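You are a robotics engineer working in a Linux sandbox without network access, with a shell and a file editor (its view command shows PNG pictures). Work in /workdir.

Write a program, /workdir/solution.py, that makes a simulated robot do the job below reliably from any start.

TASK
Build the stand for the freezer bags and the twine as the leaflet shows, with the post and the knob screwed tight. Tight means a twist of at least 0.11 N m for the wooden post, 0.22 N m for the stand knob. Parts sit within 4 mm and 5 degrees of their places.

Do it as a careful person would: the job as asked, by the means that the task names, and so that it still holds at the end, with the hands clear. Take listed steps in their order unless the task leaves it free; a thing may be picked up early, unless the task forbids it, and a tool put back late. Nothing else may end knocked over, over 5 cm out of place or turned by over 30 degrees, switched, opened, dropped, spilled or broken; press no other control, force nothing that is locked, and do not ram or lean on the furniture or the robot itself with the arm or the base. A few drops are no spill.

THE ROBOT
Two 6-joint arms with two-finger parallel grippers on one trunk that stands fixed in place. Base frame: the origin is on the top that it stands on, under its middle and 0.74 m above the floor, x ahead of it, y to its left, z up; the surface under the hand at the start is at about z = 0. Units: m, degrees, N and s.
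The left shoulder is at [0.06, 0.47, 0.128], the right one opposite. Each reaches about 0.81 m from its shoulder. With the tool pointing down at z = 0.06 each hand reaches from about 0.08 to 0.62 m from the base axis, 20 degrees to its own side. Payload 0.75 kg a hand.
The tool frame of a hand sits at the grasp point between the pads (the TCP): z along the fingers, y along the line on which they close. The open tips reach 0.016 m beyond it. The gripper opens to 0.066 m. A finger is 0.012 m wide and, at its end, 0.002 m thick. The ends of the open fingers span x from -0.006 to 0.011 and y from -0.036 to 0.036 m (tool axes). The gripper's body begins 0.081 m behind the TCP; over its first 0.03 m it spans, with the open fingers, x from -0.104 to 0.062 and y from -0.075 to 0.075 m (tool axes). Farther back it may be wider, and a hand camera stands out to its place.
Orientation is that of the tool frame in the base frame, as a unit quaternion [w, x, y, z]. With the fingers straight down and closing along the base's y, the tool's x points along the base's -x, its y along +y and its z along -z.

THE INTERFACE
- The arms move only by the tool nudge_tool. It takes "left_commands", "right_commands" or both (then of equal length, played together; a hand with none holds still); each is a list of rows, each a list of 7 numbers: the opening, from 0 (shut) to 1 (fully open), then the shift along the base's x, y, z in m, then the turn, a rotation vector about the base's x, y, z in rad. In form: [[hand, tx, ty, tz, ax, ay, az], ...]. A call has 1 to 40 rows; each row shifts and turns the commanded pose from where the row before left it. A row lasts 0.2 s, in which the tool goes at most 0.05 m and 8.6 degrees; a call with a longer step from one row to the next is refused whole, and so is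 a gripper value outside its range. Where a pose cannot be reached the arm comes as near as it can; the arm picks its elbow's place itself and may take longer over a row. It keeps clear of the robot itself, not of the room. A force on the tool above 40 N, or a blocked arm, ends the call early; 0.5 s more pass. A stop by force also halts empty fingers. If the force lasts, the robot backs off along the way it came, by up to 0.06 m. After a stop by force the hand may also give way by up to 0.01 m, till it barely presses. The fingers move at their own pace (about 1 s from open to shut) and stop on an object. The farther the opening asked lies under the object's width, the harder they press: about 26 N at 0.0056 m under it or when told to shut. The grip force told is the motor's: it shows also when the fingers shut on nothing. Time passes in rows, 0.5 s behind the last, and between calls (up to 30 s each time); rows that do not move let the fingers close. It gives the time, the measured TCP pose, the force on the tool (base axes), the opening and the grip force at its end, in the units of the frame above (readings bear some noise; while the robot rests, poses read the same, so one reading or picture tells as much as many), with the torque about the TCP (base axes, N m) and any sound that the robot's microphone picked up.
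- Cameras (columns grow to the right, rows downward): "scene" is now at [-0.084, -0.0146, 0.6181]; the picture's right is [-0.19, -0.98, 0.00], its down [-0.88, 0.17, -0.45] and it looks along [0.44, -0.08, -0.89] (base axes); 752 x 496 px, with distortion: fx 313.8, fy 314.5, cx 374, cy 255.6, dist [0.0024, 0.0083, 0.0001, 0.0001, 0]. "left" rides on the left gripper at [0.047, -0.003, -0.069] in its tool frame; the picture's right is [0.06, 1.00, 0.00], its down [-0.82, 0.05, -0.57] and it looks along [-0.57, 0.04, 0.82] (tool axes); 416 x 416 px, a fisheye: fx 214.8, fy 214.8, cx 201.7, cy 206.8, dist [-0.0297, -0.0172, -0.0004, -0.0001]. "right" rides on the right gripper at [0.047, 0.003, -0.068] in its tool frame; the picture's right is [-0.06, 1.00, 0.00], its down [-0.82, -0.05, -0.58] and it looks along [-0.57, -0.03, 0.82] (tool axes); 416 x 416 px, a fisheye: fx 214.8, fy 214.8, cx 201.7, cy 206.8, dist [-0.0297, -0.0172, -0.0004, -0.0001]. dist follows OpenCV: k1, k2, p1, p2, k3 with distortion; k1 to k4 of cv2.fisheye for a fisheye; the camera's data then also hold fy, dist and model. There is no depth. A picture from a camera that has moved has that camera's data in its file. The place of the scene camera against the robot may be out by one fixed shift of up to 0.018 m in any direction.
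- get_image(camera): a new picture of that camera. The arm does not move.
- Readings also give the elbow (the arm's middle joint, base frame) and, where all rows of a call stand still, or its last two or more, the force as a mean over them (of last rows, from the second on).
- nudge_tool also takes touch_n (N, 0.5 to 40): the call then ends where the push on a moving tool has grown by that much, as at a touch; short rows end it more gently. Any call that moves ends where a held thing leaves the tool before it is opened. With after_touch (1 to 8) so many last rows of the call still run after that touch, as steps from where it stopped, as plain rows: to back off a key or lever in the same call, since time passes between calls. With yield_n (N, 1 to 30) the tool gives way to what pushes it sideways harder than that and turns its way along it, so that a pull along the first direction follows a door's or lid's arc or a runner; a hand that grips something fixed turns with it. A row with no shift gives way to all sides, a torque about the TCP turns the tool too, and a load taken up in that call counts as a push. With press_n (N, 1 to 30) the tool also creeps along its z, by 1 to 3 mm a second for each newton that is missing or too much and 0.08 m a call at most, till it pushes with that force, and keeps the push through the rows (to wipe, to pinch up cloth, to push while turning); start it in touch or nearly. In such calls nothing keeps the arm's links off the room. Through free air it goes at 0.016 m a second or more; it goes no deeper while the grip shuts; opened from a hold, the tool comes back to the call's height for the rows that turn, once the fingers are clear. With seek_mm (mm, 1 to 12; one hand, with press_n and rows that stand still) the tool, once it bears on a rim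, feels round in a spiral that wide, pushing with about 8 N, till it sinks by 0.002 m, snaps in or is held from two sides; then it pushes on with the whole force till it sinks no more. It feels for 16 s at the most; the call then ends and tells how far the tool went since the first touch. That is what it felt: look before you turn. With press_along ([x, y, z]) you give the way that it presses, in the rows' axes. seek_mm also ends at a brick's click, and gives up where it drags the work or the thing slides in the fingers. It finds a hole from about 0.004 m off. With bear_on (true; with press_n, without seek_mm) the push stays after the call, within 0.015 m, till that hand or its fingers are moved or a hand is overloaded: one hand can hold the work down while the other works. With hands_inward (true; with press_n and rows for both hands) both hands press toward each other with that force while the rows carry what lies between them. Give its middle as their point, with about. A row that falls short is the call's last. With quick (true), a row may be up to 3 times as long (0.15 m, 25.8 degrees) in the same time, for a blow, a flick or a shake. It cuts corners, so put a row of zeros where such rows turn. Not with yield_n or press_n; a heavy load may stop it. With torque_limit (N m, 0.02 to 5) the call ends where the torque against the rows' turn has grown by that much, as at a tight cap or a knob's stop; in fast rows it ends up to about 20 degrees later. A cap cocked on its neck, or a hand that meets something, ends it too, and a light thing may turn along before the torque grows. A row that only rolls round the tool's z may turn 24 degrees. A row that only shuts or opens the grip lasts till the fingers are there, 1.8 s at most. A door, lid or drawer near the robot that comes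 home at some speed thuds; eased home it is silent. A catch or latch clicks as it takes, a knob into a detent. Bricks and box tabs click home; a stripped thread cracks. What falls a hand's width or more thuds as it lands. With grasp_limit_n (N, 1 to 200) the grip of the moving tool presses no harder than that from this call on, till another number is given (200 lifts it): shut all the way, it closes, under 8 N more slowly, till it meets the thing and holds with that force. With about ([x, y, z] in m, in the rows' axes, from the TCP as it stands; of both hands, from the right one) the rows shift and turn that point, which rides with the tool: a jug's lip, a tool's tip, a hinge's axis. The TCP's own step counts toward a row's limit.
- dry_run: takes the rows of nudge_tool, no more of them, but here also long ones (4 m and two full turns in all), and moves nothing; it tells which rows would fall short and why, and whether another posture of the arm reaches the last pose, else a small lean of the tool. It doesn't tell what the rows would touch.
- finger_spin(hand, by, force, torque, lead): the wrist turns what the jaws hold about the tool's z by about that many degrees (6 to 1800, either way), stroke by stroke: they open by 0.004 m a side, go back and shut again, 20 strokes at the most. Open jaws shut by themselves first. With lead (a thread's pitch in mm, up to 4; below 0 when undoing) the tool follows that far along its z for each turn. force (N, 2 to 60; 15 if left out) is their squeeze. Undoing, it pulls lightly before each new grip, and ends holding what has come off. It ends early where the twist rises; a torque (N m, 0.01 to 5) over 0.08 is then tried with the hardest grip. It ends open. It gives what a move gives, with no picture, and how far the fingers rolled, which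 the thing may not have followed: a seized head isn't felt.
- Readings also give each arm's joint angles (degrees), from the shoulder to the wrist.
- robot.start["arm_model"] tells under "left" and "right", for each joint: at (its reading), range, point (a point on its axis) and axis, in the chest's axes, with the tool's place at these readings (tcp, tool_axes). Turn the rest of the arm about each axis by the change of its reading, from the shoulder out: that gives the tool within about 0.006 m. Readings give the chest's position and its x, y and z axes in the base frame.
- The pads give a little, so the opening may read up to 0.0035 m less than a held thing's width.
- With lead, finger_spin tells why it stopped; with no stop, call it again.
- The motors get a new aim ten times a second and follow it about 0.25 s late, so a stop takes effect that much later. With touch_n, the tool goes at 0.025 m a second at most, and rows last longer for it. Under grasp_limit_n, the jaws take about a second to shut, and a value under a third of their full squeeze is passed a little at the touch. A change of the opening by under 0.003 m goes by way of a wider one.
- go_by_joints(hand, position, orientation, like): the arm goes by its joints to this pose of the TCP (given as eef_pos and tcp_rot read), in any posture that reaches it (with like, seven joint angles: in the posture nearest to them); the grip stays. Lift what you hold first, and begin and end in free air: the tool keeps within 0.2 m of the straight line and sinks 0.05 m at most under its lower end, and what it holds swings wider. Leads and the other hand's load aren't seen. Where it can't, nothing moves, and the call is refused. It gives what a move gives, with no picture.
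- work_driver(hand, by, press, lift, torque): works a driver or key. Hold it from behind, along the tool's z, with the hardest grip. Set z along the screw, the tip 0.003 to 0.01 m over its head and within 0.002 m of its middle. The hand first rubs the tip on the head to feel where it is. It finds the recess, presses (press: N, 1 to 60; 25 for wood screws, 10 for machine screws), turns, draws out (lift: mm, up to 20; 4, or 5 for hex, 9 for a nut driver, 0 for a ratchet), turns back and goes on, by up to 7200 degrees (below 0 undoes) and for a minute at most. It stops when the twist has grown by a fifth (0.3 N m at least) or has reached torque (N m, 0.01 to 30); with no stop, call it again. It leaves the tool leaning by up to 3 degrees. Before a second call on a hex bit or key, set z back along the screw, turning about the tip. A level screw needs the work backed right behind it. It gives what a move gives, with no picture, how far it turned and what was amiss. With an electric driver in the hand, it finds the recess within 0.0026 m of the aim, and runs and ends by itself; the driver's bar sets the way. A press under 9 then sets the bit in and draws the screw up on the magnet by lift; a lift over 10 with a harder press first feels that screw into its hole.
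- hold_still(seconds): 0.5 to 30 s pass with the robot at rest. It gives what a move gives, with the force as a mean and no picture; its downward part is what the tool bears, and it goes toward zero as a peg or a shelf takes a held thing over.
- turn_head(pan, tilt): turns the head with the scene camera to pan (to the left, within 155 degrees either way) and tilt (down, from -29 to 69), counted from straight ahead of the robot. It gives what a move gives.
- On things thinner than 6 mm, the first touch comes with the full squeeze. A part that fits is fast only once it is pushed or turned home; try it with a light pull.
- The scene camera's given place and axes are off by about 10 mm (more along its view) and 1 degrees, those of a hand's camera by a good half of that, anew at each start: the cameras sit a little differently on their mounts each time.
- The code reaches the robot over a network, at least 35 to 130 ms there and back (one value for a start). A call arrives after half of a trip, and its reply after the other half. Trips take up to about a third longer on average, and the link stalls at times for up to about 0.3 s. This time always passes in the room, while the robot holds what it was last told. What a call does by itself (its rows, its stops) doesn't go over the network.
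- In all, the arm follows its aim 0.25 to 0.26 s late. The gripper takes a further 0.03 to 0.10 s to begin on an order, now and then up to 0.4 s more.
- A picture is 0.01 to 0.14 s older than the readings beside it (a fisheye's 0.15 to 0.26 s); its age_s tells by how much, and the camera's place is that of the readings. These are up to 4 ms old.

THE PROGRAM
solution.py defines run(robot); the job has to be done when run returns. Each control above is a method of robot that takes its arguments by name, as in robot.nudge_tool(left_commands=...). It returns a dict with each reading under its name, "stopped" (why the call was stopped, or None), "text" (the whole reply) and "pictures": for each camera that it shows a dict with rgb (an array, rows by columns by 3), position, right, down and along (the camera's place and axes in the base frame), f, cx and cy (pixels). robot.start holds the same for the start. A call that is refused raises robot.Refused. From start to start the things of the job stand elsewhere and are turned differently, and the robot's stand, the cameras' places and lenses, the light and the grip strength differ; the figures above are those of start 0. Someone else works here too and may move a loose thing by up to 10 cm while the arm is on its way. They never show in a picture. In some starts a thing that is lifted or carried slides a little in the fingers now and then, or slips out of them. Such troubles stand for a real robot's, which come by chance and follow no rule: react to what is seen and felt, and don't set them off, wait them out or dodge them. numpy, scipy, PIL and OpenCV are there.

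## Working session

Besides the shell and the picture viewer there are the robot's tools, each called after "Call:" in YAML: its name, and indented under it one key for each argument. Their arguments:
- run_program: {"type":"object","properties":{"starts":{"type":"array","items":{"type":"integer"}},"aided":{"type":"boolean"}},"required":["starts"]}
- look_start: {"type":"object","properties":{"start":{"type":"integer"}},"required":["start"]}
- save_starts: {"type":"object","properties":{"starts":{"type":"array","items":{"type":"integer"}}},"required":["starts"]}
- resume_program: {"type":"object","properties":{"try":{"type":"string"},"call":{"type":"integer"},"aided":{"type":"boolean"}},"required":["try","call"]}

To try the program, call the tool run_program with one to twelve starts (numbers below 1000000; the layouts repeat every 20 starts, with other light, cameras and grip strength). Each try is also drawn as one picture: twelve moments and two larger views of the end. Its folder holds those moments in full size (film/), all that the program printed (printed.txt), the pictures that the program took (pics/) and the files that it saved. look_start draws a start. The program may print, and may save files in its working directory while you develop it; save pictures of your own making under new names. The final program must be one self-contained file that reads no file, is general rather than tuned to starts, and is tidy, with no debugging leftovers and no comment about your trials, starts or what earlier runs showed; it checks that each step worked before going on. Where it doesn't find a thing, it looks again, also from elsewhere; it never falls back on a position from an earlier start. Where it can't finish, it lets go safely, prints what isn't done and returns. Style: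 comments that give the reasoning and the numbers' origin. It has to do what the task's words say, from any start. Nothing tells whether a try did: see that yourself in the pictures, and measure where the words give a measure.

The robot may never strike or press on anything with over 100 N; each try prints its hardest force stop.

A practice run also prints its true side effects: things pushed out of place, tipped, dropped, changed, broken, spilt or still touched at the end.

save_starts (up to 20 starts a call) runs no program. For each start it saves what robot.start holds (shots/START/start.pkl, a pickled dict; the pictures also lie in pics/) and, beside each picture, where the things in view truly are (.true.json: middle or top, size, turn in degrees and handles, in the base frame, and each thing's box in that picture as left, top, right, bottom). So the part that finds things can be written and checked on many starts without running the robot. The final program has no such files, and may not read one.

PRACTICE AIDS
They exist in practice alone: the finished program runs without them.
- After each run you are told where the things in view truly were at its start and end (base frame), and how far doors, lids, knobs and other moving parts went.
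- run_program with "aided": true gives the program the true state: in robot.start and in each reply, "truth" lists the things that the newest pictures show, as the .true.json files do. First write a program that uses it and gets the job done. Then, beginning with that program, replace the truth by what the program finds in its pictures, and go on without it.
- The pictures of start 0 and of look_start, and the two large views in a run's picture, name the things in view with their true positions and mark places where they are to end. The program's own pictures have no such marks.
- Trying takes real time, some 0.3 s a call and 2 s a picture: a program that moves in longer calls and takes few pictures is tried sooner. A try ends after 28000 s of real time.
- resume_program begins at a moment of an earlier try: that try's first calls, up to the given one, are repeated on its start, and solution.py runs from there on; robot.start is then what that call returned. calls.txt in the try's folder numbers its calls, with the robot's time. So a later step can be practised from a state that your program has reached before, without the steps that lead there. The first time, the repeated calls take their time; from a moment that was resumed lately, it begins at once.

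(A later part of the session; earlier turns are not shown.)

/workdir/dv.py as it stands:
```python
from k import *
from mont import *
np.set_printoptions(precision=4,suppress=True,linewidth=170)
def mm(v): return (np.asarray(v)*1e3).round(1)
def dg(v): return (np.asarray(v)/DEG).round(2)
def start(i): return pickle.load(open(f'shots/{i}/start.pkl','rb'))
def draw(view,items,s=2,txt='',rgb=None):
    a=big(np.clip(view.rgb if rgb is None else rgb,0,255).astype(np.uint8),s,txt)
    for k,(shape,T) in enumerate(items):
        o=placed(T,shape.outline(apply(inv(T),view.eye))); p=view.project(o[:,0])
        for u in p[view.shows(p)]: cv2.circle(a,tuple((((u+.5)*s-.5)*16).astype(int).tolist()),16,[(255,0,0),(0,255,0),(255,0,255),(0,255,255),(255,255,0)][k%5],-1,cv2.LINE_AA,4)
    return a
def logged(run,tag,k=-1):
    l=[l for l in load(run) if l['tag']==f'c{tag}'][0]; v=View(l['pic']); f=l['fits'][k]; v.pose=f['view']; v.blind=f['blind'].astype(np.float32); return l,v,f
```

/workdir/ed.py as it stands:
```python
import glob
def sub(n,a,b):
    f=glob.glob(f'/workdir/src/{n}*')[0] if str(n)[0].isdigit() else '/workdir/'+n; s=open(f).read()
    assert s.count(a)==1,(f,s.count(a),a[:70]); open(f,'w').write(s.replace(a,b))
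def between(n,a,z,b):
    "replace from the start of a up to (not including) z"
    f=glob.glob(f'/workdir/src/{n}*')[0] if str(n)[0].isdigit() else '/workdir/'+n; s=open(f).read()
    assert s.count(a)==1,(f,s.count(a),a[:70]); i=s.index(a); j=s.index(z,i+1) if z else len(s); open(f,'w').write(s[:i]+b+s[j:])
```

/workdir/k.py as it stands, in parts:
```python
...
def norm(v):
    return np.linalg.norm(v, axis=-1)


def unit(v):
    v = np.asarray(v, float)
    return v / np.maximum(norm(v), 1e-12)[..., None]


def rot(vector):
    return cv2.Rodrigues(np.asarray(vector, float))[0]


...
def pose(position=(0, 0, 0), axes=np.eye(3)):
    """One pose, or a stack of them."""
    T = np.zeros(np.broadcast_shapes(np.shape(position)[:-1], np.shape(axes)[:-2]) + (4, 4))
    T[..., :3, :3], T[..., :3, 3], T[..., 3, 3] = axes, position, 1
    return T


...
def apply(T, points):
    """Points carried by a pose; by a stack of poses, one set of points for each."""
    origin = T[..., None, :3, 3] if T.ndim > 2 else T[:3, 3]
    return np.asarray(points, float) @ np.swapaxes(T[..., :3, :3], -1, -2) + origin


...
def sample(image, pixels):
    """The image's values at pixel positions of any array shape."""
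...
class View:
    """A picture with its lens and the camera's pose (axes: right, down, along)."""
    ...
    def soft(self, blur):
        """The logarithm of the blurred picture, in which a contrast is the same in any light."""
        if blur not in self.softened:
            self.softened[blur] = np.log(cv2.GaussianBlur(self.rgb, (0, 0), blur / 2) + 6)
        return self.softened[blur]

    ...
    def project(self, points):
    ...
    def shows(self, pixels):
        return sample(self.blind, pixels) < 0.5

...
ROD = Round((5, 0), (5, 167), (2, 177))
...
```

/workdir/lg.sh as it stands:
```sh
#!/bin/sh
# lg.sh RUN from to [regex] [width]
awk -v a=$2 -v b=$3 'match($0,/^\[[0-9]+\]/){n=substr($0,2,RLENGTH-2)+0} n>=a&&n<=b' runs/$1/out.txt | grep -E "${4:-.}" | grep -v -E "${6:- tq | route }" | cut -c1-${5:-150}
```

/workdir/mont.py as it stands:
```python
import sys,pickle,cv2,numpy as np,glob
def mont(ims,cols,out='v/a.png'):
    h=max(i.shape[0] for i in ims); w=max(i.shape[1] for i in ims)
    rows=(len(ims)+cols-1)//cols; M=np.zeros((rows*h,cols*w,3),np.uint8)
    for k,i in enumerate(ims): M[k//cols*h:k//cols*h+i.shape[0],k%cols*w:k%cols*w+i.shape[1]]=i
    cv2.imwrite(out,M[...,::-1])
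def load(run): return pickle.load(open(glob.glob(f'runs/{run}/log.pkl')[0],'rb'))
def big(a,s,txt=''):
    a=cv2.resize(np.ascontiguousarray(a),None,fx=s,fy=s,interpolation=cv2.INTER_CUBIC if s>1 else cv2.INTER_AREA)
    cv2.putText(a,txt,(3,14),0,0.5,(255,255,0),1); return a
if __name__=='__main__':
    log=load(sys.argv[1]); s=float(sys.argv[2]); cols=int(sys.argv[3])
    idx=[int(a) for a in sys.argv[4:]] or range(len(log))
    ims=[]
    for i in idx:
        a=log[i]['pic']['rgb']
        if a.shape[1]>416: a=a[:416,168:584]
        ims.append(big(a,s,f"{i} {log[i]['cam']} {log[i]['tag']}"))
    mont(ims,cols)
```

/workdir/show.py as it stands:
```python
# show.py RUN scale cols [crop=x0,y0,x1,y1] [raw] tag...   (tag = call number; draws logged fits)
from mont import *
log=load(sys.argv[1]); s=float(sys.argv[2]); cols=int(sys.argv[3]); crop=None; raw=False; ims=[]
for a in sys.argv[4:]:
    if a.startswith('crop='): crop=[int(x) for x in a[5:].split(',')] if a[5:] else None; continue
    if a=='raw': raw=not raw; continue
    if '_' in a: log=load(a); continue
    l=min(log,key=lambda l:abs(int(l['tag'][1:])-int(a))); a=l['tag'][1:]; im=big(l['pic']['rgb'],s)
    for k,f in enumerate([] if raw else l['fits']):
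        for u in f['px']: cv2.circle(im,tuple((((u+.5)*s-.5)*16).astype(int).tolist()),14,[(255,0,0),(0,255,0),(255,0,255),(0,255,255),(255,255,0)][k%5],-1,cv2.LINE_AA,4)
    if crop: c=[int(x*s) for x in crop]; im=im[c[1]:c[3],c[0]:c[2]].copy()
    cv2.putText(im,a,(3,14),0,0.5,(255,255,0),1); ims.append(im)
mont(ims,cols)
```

View /workdir/v/a.png

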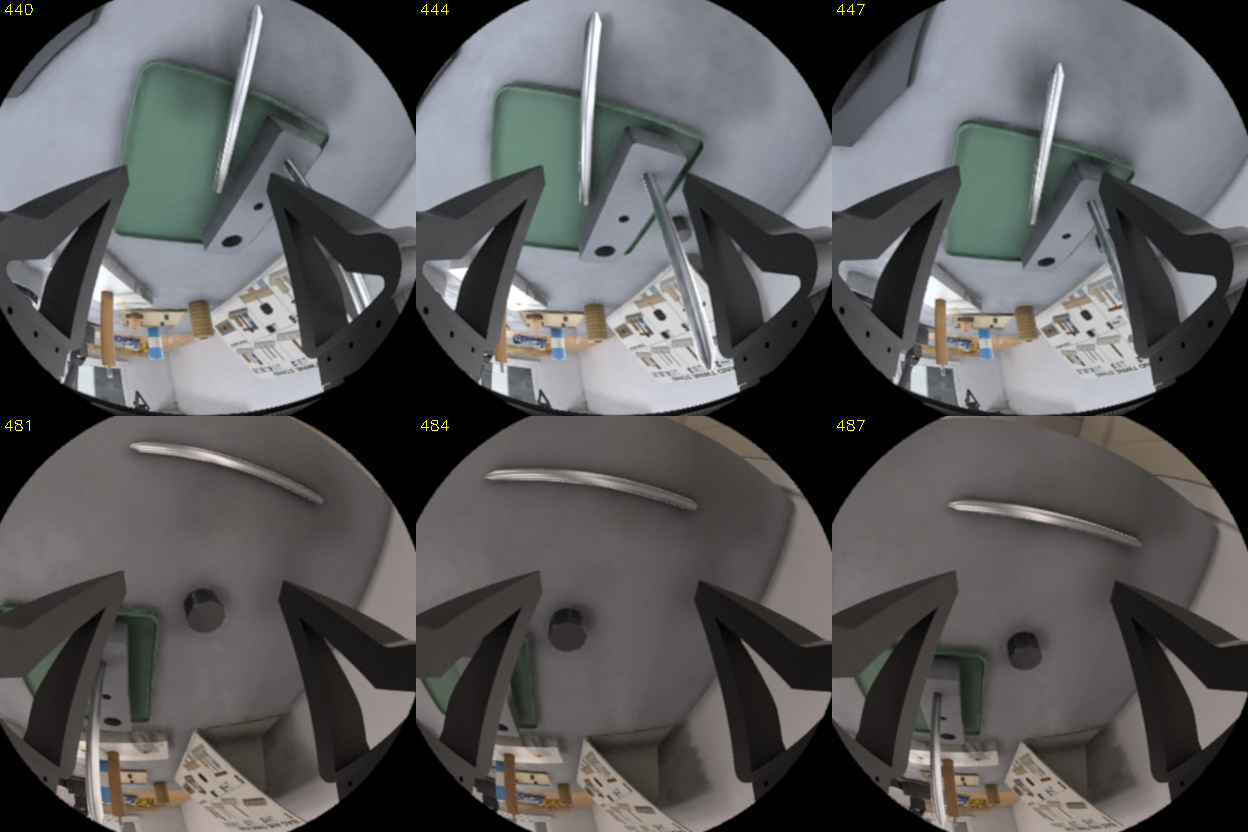

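```bash
cd /workdir; ./lg.sh 038_start68 447 560 . 160 | head -40;  ./lg.sh 038_start67 532 640 "load|plan|inspect" 160 | head -12; ./lg.sh 038_start40 440 540 "load|plan|inspect" 160 | head -12
```

```text
[447]  examine rod axis [ 0.26 -0.96 -0.06] 93 err(3.0 -4.7 1.2) tilt86 z0.002 was err(-2.3 -3.4 0.0) tilt86 z0.002
[447]  plan seating 21.3 left grasp (8.4 2.2 93.5) lean 60
[451]  spot rod 0.55:37 moved (-1.4 0.4 -0.9) <14.7 -55.3> err(1.6 -4.2 0.3) tilt86 z0.002
[459]  spot rod 0.54:38 moved (0.1 -0.6 -0.5) <14.9 -55.2> err(1.7 -4.8 -0.2) tilt86 z0.002
[472]   glide True 3/2/1.0 3/3/1.1 3/3/1.4 4/4/0.7 5/5/1.5 8/7/1.0 12/13/0.2 12/11/0.5 12/11/0.2 2/2/0.4 F -3.9
[474]  load 0.50:10/0.50:10 w 0.0088 slid (-0.1 -0.6 -0.1) <-0.0 -0.0 0.0> err(1.5 -4.3 -0.5) tilt86 z0.063
[478]  load 0.55:11/0.65:13 w 0.0088 slid (-0.0 0.0 0.0) <-0.0 -0.0 0.0> err(3.1 2.2 5.1) tilt179 z0.059
[478]  sight left True 0.96:152 moved (0.8 0.4) err(1.6 1.2 0.0) tilt0 z0.0 trim (0.2 -0.1 0.7) <0.1 0.3 0.1>
[484]   glide True 3/3/1.8 3/5/1.5 6/7/1.1 3/5/1.0 F 1.8
[486]  load 0.55:11/0.70:14 w 0.0088 slid (0.1 -0.1 0.1) <-0.0 0.0 0.0> err(2.5 1.8 4.8) tilt180 z0.038
[486]  sight left True 0.93:93 moved (-0.2 -0.1) err(1.4 1.1 0.0) tilt0 z0.0 trim (0.5 0.1 -0.2) <-0.0 0.1 0.1>
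[486]  foot <1.5 3.7 -0.0> err(3.7 2.5 4.4) tilt180 z0.038
[489]   glide True 2/4/0.9 F -2.7
[491]  load 0.60:12/0.75:15 w 0.0088 slid (0.2 0.6 0.3) <-1.5 -3.7 -0.0> err(4.2 2.3 3.6) tilt176 z0.041
[491]  sight left True 0.79:78 moved (-0.0 0.1) err(1.4 1.1 0.0) tilt0 z0.0 trim (0.5 0.2 0.1) <0.0 0.1 0.0>
[491]  foot <0.0 -0.0 0.0> err(4.0 2.2 3.4) tilt176 z0.041
[494]  load 0.60:12/0.60:12 w 0.0088 slid (-0.2 -0.7 -0.3) <-0.0 -0.0 0.0> err(3.3 1.7 3.9) tilt180 z0.038
[494]  sight left True 0.92:92 moved (-0.2 -0.1) err(1.2 1.0 0.0) tilt0 z0.0 trim (0.4 0.0 -0.1) <0.0 0.0 -0.0>
[494]  foot <1.5 4.0 -0.0> err(3.6 2.4 3.4) tilt180 z0.038
[497]   glide True 2/2/0.4 F -3.4
[499]  load 0.55:11/0.65:13 w 0.0088 slid (0.1 0.7 0.2) <-1.5 -4.0 -0.0> err(4.3 2.0 4.0) tilt176 z0.039
[499]  sight left True 0.77:77 moved (0.0 0.1) err(1.2 1.1 0.0) tilt0 z0.0 trim (0.2 0.1 0.2) <0.0 0.1 -0.1>
[499]  foot <0.0 0.0 0.0> err(4.0 1.7 4.0) tilt176 z0.039
[503]  load 0.60:12/0.60:12 w 0.0088 slid (-0.1 -0.7 -0.2) <-0.0 -0.0 0.0> err(3.1 2.2 3.8) tilt179 z0.039
[503]  sight left True 0.95:99 moved (-0.1 -0.1) err(1.2 1.0 0.0) tilt0 z0.0 trim (0.1 -0.1 -0.1) <0.0 0.0 -0.0>
[503]  foot <1.5 4.2 -0.0> err(3.5 2.9 3.5) tilt179 z0.039
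[506]   glide True 3/4/3.0 4/6/2.7 3/3/1.4 F 3.5
[515]   glide False 3/0/0.6 3/0/0.5 3/0/1.6 F 0.9
[517]  load 0.56:11/0.75:15 w 0.0088 slid (-1.5 0.6 -0.7) <0.0 0.0 -0.0> err(4.0 2.9 5.4) tilt176 z0.026
[517]  sight left True 0.79:78 moved (0.1 0.0) err(1.3 1.1 0.0) tilt0 z0.0 trim (0.0 -0.0 0.2) <0.0 -0.0 0.1>
[523]   glide True 3/0/1.2 3/3/1.5 3/3/1.3 3/4/1.6 5/3/0.3 2/3/0.4 F -4.1
[525]   glide True 3/4/0.6 F 0.9
[527]  load 0.70:14/0.75:15 w 0.0088 slid (-0.2 -0.5 -0.1) <-0.0 -0.0 0.0> err(3.8 2.7 5.7) tilt177 z0.036
[527]  sight left True 0.83:83 moved (0.0 -0.1) err(1.3 1.0 0.0) tilt0 z0.0 trim (0.2 -0.1 0.0) <-0.0 -0.0 0.0>
[527]  foot <-0.0 0.0 -0.0> err(4.0 2.8 5.7) tilt177 z0.036
[534]   glide False 3/4/0.6 4/3/0.8 3/3/0.5 2/0/0.5 2/0/0.7 2/0/0.8 F 1.3
[537]   glide False 3/0/1.0 3/0/1.4 F -0.2
[539]  load 0.70:14/0.80:16 w 0.0088 slid (0.1 0.2 0.1) <0.0 0.0 -0.0> err(4.3 3.3 5.6) tilt176 z0.026
[539]  sight left True 0.77:77 moved (0.1 0.0) err(1.4 1.1 0.0) tilt0 z0.0 trim (0.1 -0.0 0.3) <-0.0 -0.0 0.1>
[545]   glide True 3/-0/1.9 3/1/2.3 3/2/1.1 3/3/1.0 3/3/1.2 2/4/1.3 F -2.9
[532]  plan seating 19.5 left grasp (7.1 -0.0 95.6) lean 45
[560]  load 0.62:11/0.61:11 w 0.0089 slid (-0.3 -0.1 -0.6) <-0.0 -0.0 0.0> err(0.9 3.4 -2.4) tilt90 z0.057
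[565]  load 0.73:13/0.73:13 w 0.0089 slid (0.4 -0.1 0.9) <-0.0 0.0 0.0> err(1.4 1.9 1.3) tilt178 z0.064
[575]  load 0.89:16/0.83:15 w 0.0089 slid (-0.0 0.0 -0.0) <0.0 0.0 -0.0> err(1.1 3.1 -0.3) tilt178 z0.039
[582]  load 0.78:14/0.83:15 w 0.0089 slid (-0.0 0.0 -0.0) <0.3 -0.7 -0.0> err(0.7 2.2 0.9) tilt179 z0.041
[587]  load 0.83:15/0.83:15 w 0.0089 slid (0.0 -0.0 0.0) <-0.2 -1.7 0.0> err(1.4 2.1 0.6) tilt180 z0.043
[606]  load 0.89:16/0.83:15 w 0.0089 slid (0.3 -0.2 0.6) <0.1 -2.3 0.0> err(1.0 1.2 -0.4) tilt180 z0.006
[623]  inspect rod (0.1 -0.4 1.2) true(0.4 0.3)
[627]  plan seating 10.7 left grasp (0.0 0.0 125.0) lean 0
[440]  plan seating 15.2 left grasp (0.0 0.0 115.1) lean 45
[473]  load 0.81:16/0.78:16 w 0.009 slid (0.0 0.0 0.1) <0.0 0.0 -0.0> err(-1.1 2.4 0.6) tilt86 z0.064
[478]  load 0.95:19/0.95:19 w 0.009 slid (-0.5 -0.2 -0.8) <-0.0 -0.0 0.0> err(-0.5 4.4 -0.1) tilt2 z0.067
[486]  load 1.00:20/1.00:20 w 0.009 slid (-0.0 0.0 -0.0) <0.0 -0.0 -0.0> err(-2.2 4.0 -0.2) tilt2 z0.04
[492]  load 1.00:20/1.00:20 w 0.009 slid (-0.1 -0.0 -0.1) <-0.0 2.4 0.0> err(-2.9 4.2 -0.0) tilt0 z0.042
[496]  load 1.00:20/0.90:18 w 0.009 slid (0.0 0.0 0.0) <0.6 1.7 0.0> err(-2.9 4.5 -0.3) tilt0 z0.042
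[512]  load 0.90:18/0.90:18 w 0.0092 slid (0.1 -0.4 0.2) <0.4 1.7 0.0> err(-2.1 3.0 -0.8) tilt1 z0.006
[528]  inspect rod (-0.2 -0.2 -1.9) true(0.1 -0.4)
[532]  plan seating 10.9 left grasp (0.0 0.0 125.0) lean 17
```

```bash
cd /workdir; python3 show.py 038_start68 2 3 crop=110,150,310,330 raw 474 478 486 038_start67 560 565 575 038_start40 473 478 486
```

```text
(no output)
```

View /workdir/v/a.png

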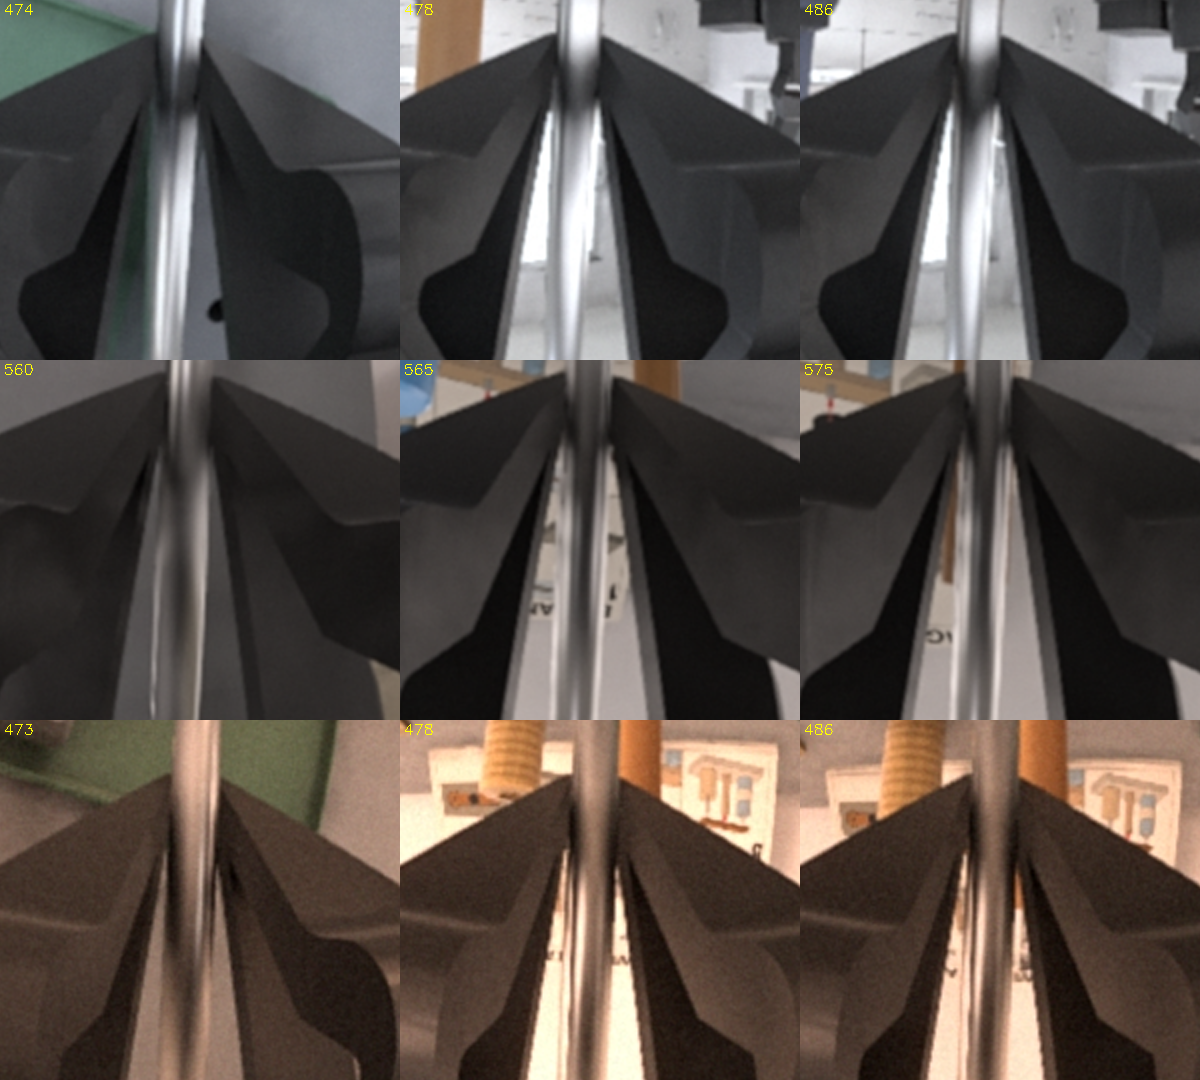

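```bash
cd /workdir; python3 show.py 038_start68 2 9 crop=165,300,231,416 raw 474 478 486 038_start67 560 565 575 038_start40 473 478 486 raw 038_start68 474 478 486 038_start67 560 565 575 038_start40 473 478 486 crop=175,20,241,136 raw 038_start68 474 478 486 038_start67 560 565 575 038_start40 473 478 486
```

```text
(no output)
```

View /workdir/v/a.png

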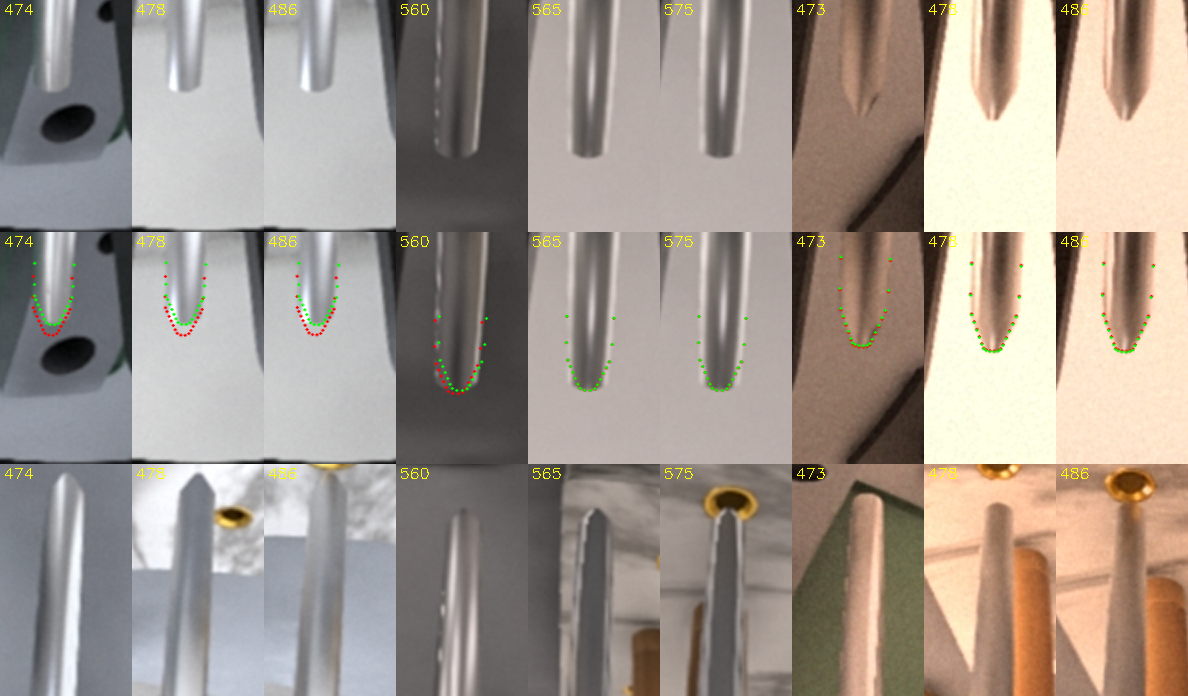

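```bash
cd /workdir; cat > t34.py <<'E'
from dv import *
def pointedness(view,T,cap=.15,reach=.012):
    axis,tip=T[:3,2],apply(T,Z*ROD.height)
    lanes=np.outer([-4,-3.2,-.7,.7,3.2,4],unit(np.cross(axis,view.eye-tip)))/1000
    shifts=np.arange(-reach,reach,.0005)[:,None,None]*axis
    m=[]
    for back in ([7.5,5.5,0,0,5.5,7.5],[1,.5,0,0,.5,1]):
        p=tip+shifts+lanes-np.outer(back,axis)/1000
        a,b=view.project(p-.001*axis),view.project(p+.001*axis)
        s=np.minimum(norm(sample(view.soft(1),a)-sample(view.soft(1),b))/cap,1)*view.shows(b)*view.shows(a)
        m.append(np.sqrt(s).mean(1).max())
    return m[0]-m[1]
if __name__=='__main__':
  for run,spans in (('038_start40',[(425,520,[-.38,.92,1])]),('038_start67',[(355,440,[0,-1,0]),(462,610,[-1,0,-1])]),('038_start68',[(362,545,[-.27,.96,-1])])):
    log=load(run)
    for i,l in enumerate(log):
        n=int(l['tag'][1:])
        for a,b,ax in spans:
            fs=[f for f in l['fits'] if f['shape'] and f['shape'][0].startswith('ROD')]
            if a<=n<=b and fs:
                T=max(fs[5::6] if len(fs)>=12 else fs,key=lambda f:f['support'])['pose']
                F=pose(Z*ROD.height,rot(Y*np.pi))
                if T[:3,2]@ax<0: T=T@F
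                vs=[]
                for k,f in (zip(range(i-2,i+1),fs[:3]) if len(fs)>=12 else [(i,fs[0])]):
                    v=View(log[k]['pic']); v.pose=f['view']; v.blind=f['blind'].astype(np.float32); vs.append(v)
                print(run[-2:],n,' | '.join(' '.join(f'{pointedness(v,T,cap)*100:.0f},{-pointedness(v,T@F,cap)*100:.0f}' for v in vs) for cap in (.15,.4,1.5)))
E
python3 t34.py
```

```text
40 440 8,13 7,10 0,16 | 6,20 5,23 7,15 | 3,12 2,13 5,8
40 443 8,0 | 10,6 | 5,5
40 453 9,10 | 18,8 | 10,4
40 473 2,-0 | -1,9 | -0,19
40 478 1,14 | 12,25 | 11,14
40 486 0,-0 | 9,3 | 8,2
40 492 0,-0 | 4,13 | 5,11
40 496 0,-0 | 10,3 | 8,7
40 512 1,-0 | 11,-0 | 10,12
67 364 -0,42 -19,-0 1,9 | -0,37 -23,-0 1,22 | -0,16 -12,13 0,28
67 367 -6,11 | -10,27 | -5,19
67 379 0,13 | 4,17 | 3,9
67 410 -12,22 -14,22 -8,18 | -36,30 -35,29 -31,26 | -22,20 -22,26 -21,27
67 413 -8,20 | -29,27 | -23,17
67 422 -3,24 | -22,24 | -21,13
67 437 5,14 | 14,9 | 9,5
67 472 -11,14 -15,10 -6,-6 | -9,10 -16,12 -8,-9 | -5,5 -8,6 -4,-4
67 487 -5,8 10,9 2,1 | -0,8 15,6 12,-5 | 1,4 8,3 8,-3
67 502 -9,-17 -32,2 -3,-0 | -8,-14 -19,1 -1,-0 | -4,-7 -10,1 -1,-0
67 517 -5,-3 -9,-8 10,7 | -7,-2 -16,-5 19,-4 | -5,-1 -8,-3 10,-2
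67 532 -8,1 6,-2 3,-1 | -3,1 10,-1 16,-1 | -4,1 6,-1 11,-0
67 535 -4,-6 | -6,-7 | -3,-3
67 543 2,17 | 4,26 | 2,14
67 560 4,4 | 3,7 | 1,4
67 565 8,22 | 2,22 | 1,10
67 575 0,23 | -2,16 | -24,8
67 582 -6,26 | -25,22 | -17,11
67 587 -15,23 | -27,22 | -14,10
67 606 0,26 | -10,22 | -18,11
68 371 3,-8 -6,22 10,16 | 10,6 -1,20 4,21 | 4,10 -1,10 2,11
68 374 11,15 | 11,13 | 6,7
68 384 3,13 | 5,10 | 4,5
68 410 7,17 -3,22 4,22 | 10,22 1,20 6,27 | 5,12 0,10 3,15
68 413 -8,18 | -4,18 | -2,10
68 423 5,5 | 8,4 | 4,2
68 447 5,15 5,4 5,2 | 5,22 12,5 11,7 | 2,12 6,3 8,5
68 451 12,10 | 18,23 | 10,25
68 459 20,12 | 20,23 | 11,24
68 474 10,19 | 8,22 | 3,25
68 478 17,32 | 24,29 | 13,15
68 486 0,29 | -2,31 | -15,16
68 491 -22,30 | -22,29 | -11,15
68 494 -15,27 | -30,24 | -16,12
68 499 -23,28 | -37,29 | -21,15
68 503 -16,28 | -31,23 | -18,12
68 517 0,27 | -2,26 | -21,13
68 527 -16,31 | -27,28 | -11,15
68 539 0,27 | -2,27 | -17,14
```

```bash
cd /workdir; cat > t35.py <<'E'
from t34 import *
R=[]
for run in sorted(glob.glob('runs/0[23][189]_*/log.pkl')):
    if '021' in run: continue
    log=load(run.split('/')[1]); out=[]
    for l in log:
        fs=[f for f in l.get('fits',[]) if f.get('shape')==['ROD_POINT']]
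        if fs:
            f=fs[0]; v=View(l['pic']); v.pose=f['view']; v.blind=f['blind'].astype(np.float32)
            if f['pose'][2,2]>.9: out.append([pointedness(v,f['pose'],c) for c in (.15,.3)])
    if out: print(run[5:16],len(out),(np.percentile(out,[0,10,50],axis=0).T*100).round().tolist())
E
python3 t35.py
```

```text
028_start10 10 [[-23.0, -8.0, 0.0], [-15.0, -4.0, -0.0]]
028_start2/ 10 [[0.0, 0.0, 1.0], [0.0, 0.0, 6.0]]
028_start4/ 7 [[0.0, 0.0, 0.0], [0.0, 0.0, 0.0]]
028_start5/ 8 [[-4.0, -3.0, 0.0], [-8.0, -5.0, -2.0]]
028_start6/ 9 [[0.0, 0.0, 0.0], [-6.0, -6.0, -1.0]]
028_start7/ 10 [[-16.0, -14.0, 0.0], [-11.0, -9.0, 0.0]]
028_start8/ 8 [[0.0, 0.0, 0.0], [0.0, 0.0, 8.0]]
028_start9/ 12 [[-17.0, -0.0, 0.0], [-12.0, 0.0, 3.0]]
029_start1/ 9 [[0.0, 0.0, 0.0], [-2.0, -1.0, 0.0]]
029_start11 8 [[-10.0, -9.0, 0.0], [-17.0, -12.0, -3.0]]
029_start12 10 [[-11.0, -7.0, 0.0], [-15.0, -3.0, 0.0]]
029_start13 8 [[-11.0, -8.0, -0.0], [-17.0, -17.0, 0.0]]
029_start14 9 [[-11.0, -10.0, 0.0], [-16.0, -16.0, -6.0]]
029_start15 11 [[-3.0, -3.0, 0.0], [-16.0, -9.0, 0.0]]
029_start16 10 [[0.0, 0.0, 0.0], [-1.0, -1.0, 4.0]]
029_start18 66 [[-10.0, -2.0, 0.0], [-12.0, -3.0, 0.0]]
029_start5/ 9 [[-0.0, -0.0, 0.0], [-10.0, -9.0, -2.0]]
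031_start26 8 [[-17.0, -17.0, -3.0], [-21.0, -20.0, 0.0]]
031_start44 10 [[-4.0, -2.0, 0.0], [-7.0, -6.0, 4.0]]
031_start45 10 [[-1.0, -0.0, 0.0], [-5.0, -0.0, 0.0]]
031_start56 9 [[-1.0, -1.0, 0.0], [1.0, 1.0, 7.0]]
031_start57 10 [[-18.0, -17.0, -5.0], [-23.0, -22.0, -7.0]]
031_start58 10 [[0.0, 0.0, 0.0], [0.0, 2.0, 5.0]]
038_start40 10 [[0.0, 0.0, 0.0], [0.0, 1.0, 5.0]]
038_start67 9 [[-26.0, -26.0, -22.0], [-25.0, -25.0, -22.0]]
038_start68 19 [[-33.0, -31.0, -28.0], [-34.0, -34.0, -29.0]]
```

```bash
cd /workdir; cat > t36.py <<'E'
from t34 import *
ims=[]
def strip(v,T):
    axis,tip=T[:3,2],apply(T,Z*ROD.height); ac=unit(np.cross(axis,v.eye-tip))
    p=tip+np.arange(.012,-.028,-.0003)[:,None,None]*axis+np.arange(-.012,.012,.0003)[:,None]*ac
    return np.clip(sample(v.rgb,v.project(p)),0,255).astype(np.uint8)
for run in '028_start10 028_start7 028_start9 029_start11 029_start13 029_start14 029_start15 031_start26 031_start57 038_start67 038_start68'.split():
    log=load(run); out=[]
    for l in log:
        fs=[f for f in l.get('fits',[]) if f.get('shape')==['ROD_POINT']]
        if fs:
            f=fs[0]; v=View(l['pic']); v.pose=f['view']; v.blind=f['blind'].astype(np.float32)
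            if f['pose'][2,2]>.9: out.append((pointedness(v,f['pose'],.2),strip(v,f['pose'])))
    ims.append(min(out,key=first)[1])
for run,tags in (('038_start67',(367,379,413,422,535,543)),('038_start68',(374,384,413,423)),('038_start40',(453,))):
    for t in tags:
        l,v,f=logged(run,t); ims.append(np.vstack([strip(v,f['pose']),strip(v,f['pose']@pose(Z*ROD.height,rot(Y*np.pi)))]))
mont(ims,11)
E
python3 t36.py
```

```text
(no output)
```

View /workdir/v/a.png

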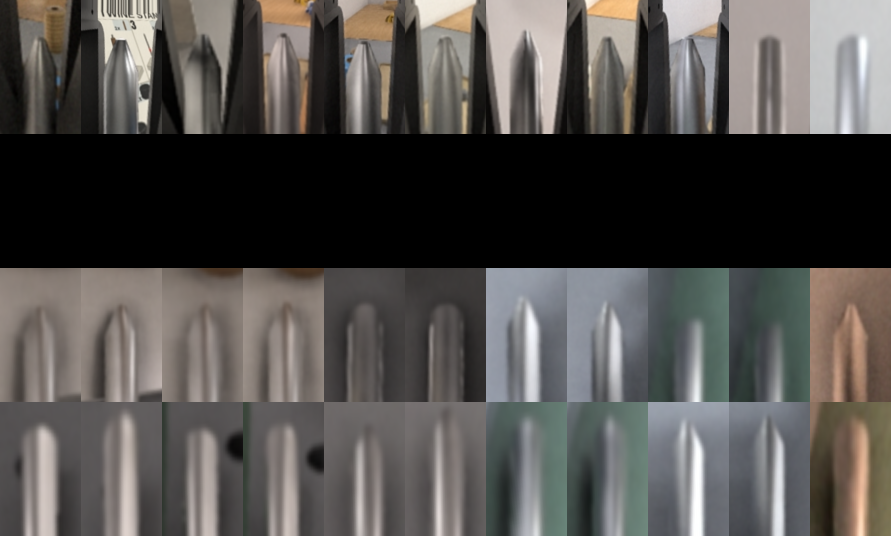

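```bash
cd /workdir; python3 - <<'E'
from ed import *
between('t34.py','def pointedness',"if __name__",'''def pointedness(view,T,cap=.15,reach=.006):
    axis,tip=T[:3,2],apply(T,Z*ROD.height)
    lanes=np.outer([-6.3,-4,-3.2,-.7,.7,3.2,4,6.3],unit(np.cross(axis,view.eye-tip)))/1000
    shifts=np.arange(-reach,reach,.0005)[:,None,None]*axis
    m=[]
    for back in ([7,7,5,0,0,5,7,7],[1,1,.5,0,0,.5,1,1]):
        p=tip+shifts+lanes-np.outer(back,axis)/1000
        a,b=view.project(p-.001*axis),view.project(p+.001*axis)
        s=np.minimum(norm(sample(view.soft(1),a)-sample(view.soft(1),b))/cap,1)
        m.append((np.sqrt(s)@[-1,1,1,1,1,1,1,-1]).max()/6)
    return m[0]-m[1]
''')
E
python3 t35.py | awk '{printf "%s  ",$0; if(NR%2==0) print ""}'; python3 t34.py | cut -d'|' -f1,2| awk '{printf "%s  ;",$0; if(NR%3==0) print ""}'
```

```text
028_start10 10 [[-9.0, -6.0, -1.0], [-9.0, -7.0, 3.0]]  028_start2/ 10 [[-1.0, 3.0, 7.0], [-1.0, -0.0, 7.0]]  
028_start4/ 7 [[0.0, 0.0, 2.0], [0.0, 0.0, 1.0]]  028_start5/ 8 [[-2.0, -1.0, 0.0], [-7.0, -5.0, -1.0]]  
028_start6/ 9 [[-2.0, -2.0, 3.0], [-7.0, -3.0, 4.0]]  028_start7/ 10 [[-13.0, -5.0, -0.0], [-18.0, -8.0, 3.0]]  
028_start8/ 8 [[-5.0, -5.0, 2.0], [-6.0, -4.0, 2.0]]  028_start9/ 12 [[-3.0, -1.0, 3.0], [-1.0, 0.0, 5.0]]  
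029_start1/ 9 [[0.0, 0.0, 1.0], [-1.0, -1.0, 1.0]]  029_start11 8 [[-6.0, -3.0, -0.0], [-6.0, -3.0, 5.0]]  
029_start12 10 [[-12.0, -7.0, 5.0], [-12.0, -8.0, 4.0]]  029_start13 8 [[-2.0, -1.0, 1.0], [-0.0, 1.0, 3.0]]  
029_start14 9 [[1.0, 3.0, 9.0], [3.0, 4.0, 11.0]]  029_start15 11 [[-1.0, -1.0, 1.0], [-15.0, -8.0, 0.0]]  
029_start16 10 [[0.0, 1.0, 4.0], [-2.0, 2.0, 4.0]]  029_start18 66 [[-11.0, -3.0, 4.0], [-10.0, -4.0, 3.0]]  
029_start5/ 9 [[-0.0, -0.0, 0.0], [-3.0, -2.0, -1.0]]  031_start26 8 [[-0.0, -0.0, 4.0], [-3.0, -0.0, 11.0]]  
031_start44 10 [[-1.0, -0.0, 2.0], [-2.0, 2.0, 5.0]]  031_start45 10 [[-4.0, 0.0, 2.0], [-3.0, -0.0, 4.0]]  
031_start56 9 [[-15.0, -3.0, 0.0], [-9.0, -1.0, 4.0]]  031_start57 10 [[-6.0, -5.0, 3.0], [-15.0, -7.0, 4.0]]  
031_start58 10 [[-4.0, -2.0, 0.0], [-5.0, -0.0, 7.0]]  038_start40 10 [[-7.0, -5.0, 1.0], [-3.0, -0.0, 4.0]]  
038_start67 9 [[-28.0, -28.0, -20.0], [-26.0, -25.0, -20.0]]  038_start68 19 [[-39.0, -34.0, -29.0], [-39.0, -35.0, -31.0]]  
40 440 10,18 18,22 1,16 | 5,22 16,26 8,15   ;40 443 10,15 | 10,20   ;40 453 12,45 | 18,42   ;
40 473 2,27 | -1,44   ;40 478 1,10 | 12,20   ;40 486 1,9 | 10,23   ;
40 492 0,-0 | 4,6   ;40 496 2,-3 | 10,-9   ;40 512 3,-10 | 13,-22   ;
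67 364 -10,31 2,8 -3,8 | -6,40 -1,11 -2,19   ;67 367 -8,32 | -6,41   ;67 379 -3,45 | 1,31   ;
67 410 -2,29 -2,35 -9,33 | -2,49 -3,52 -6,45   ;67 413 12,11 | 9,32   ;67 422 -6,40 | -0,35   ;
67 437 -1,13 | 12,9   ;67 472 -11,19 -20,-2 -5,-13 | -11,11 -14,4 -5,-11   ;67 487 -5,14 15,8 2,-2 | 2,10 20,4 12,-4   ;
67 502 -15,-2 4,-2 1,-2 | -11,-2 2,-1 1,-2   ;67 517 -3,15 -10,-5 13,3 | -8,13 -15,-5 19,12   ;67 532 -4,-1 5,-10 7,4 | -6,-1 10,-6 17,2   ;
67 535 -4,-6 | -5,-14   ;67 543 -15,17 | -10,28   ;67 560 -23,3 | -14,7   ;
67 565 -36,20 | -34,20   ;67 575 -6,23 | -13,17   ;67 582 -4,27 | -4,22   ;
67 587 -22,20 | -17,19   ;67 606 5,28 | -5,23   ;68 371 -5,-8 2,18 5,10 | 3,7 5,18 4,21   ;
68 374 6,30 | 10,18   ;68 384 4,23 | 4,18   ;68 410 -4,9 2,19 -3,9 | -4,15 4,22 -1,20   ;
68 413 -17,15 | -13,18   ;68 423 -1,1 | -6,1   ;68 447 10,15 7,6 4,4 | 5,20 16,9 8,12   ;
68 451 18,11 | 19,22   ;68 459 17,11 | 20,23   ;68 474 13,27 | 6,30   ;
68 478 21,31 | 25,28   ;68 486 -18,34 | -28,31   ;68 491 -7,34 | -8,31   ;
68 494 -17,27 | -9,23   ;68 499 2,33 | 1,33   ;68 503 -18,29 | -13,25   ;
68 517 0,39 | 6,32   ;68 527 -11,32 | -5,28   ;68 539 2,33 | 4,30   ;
```

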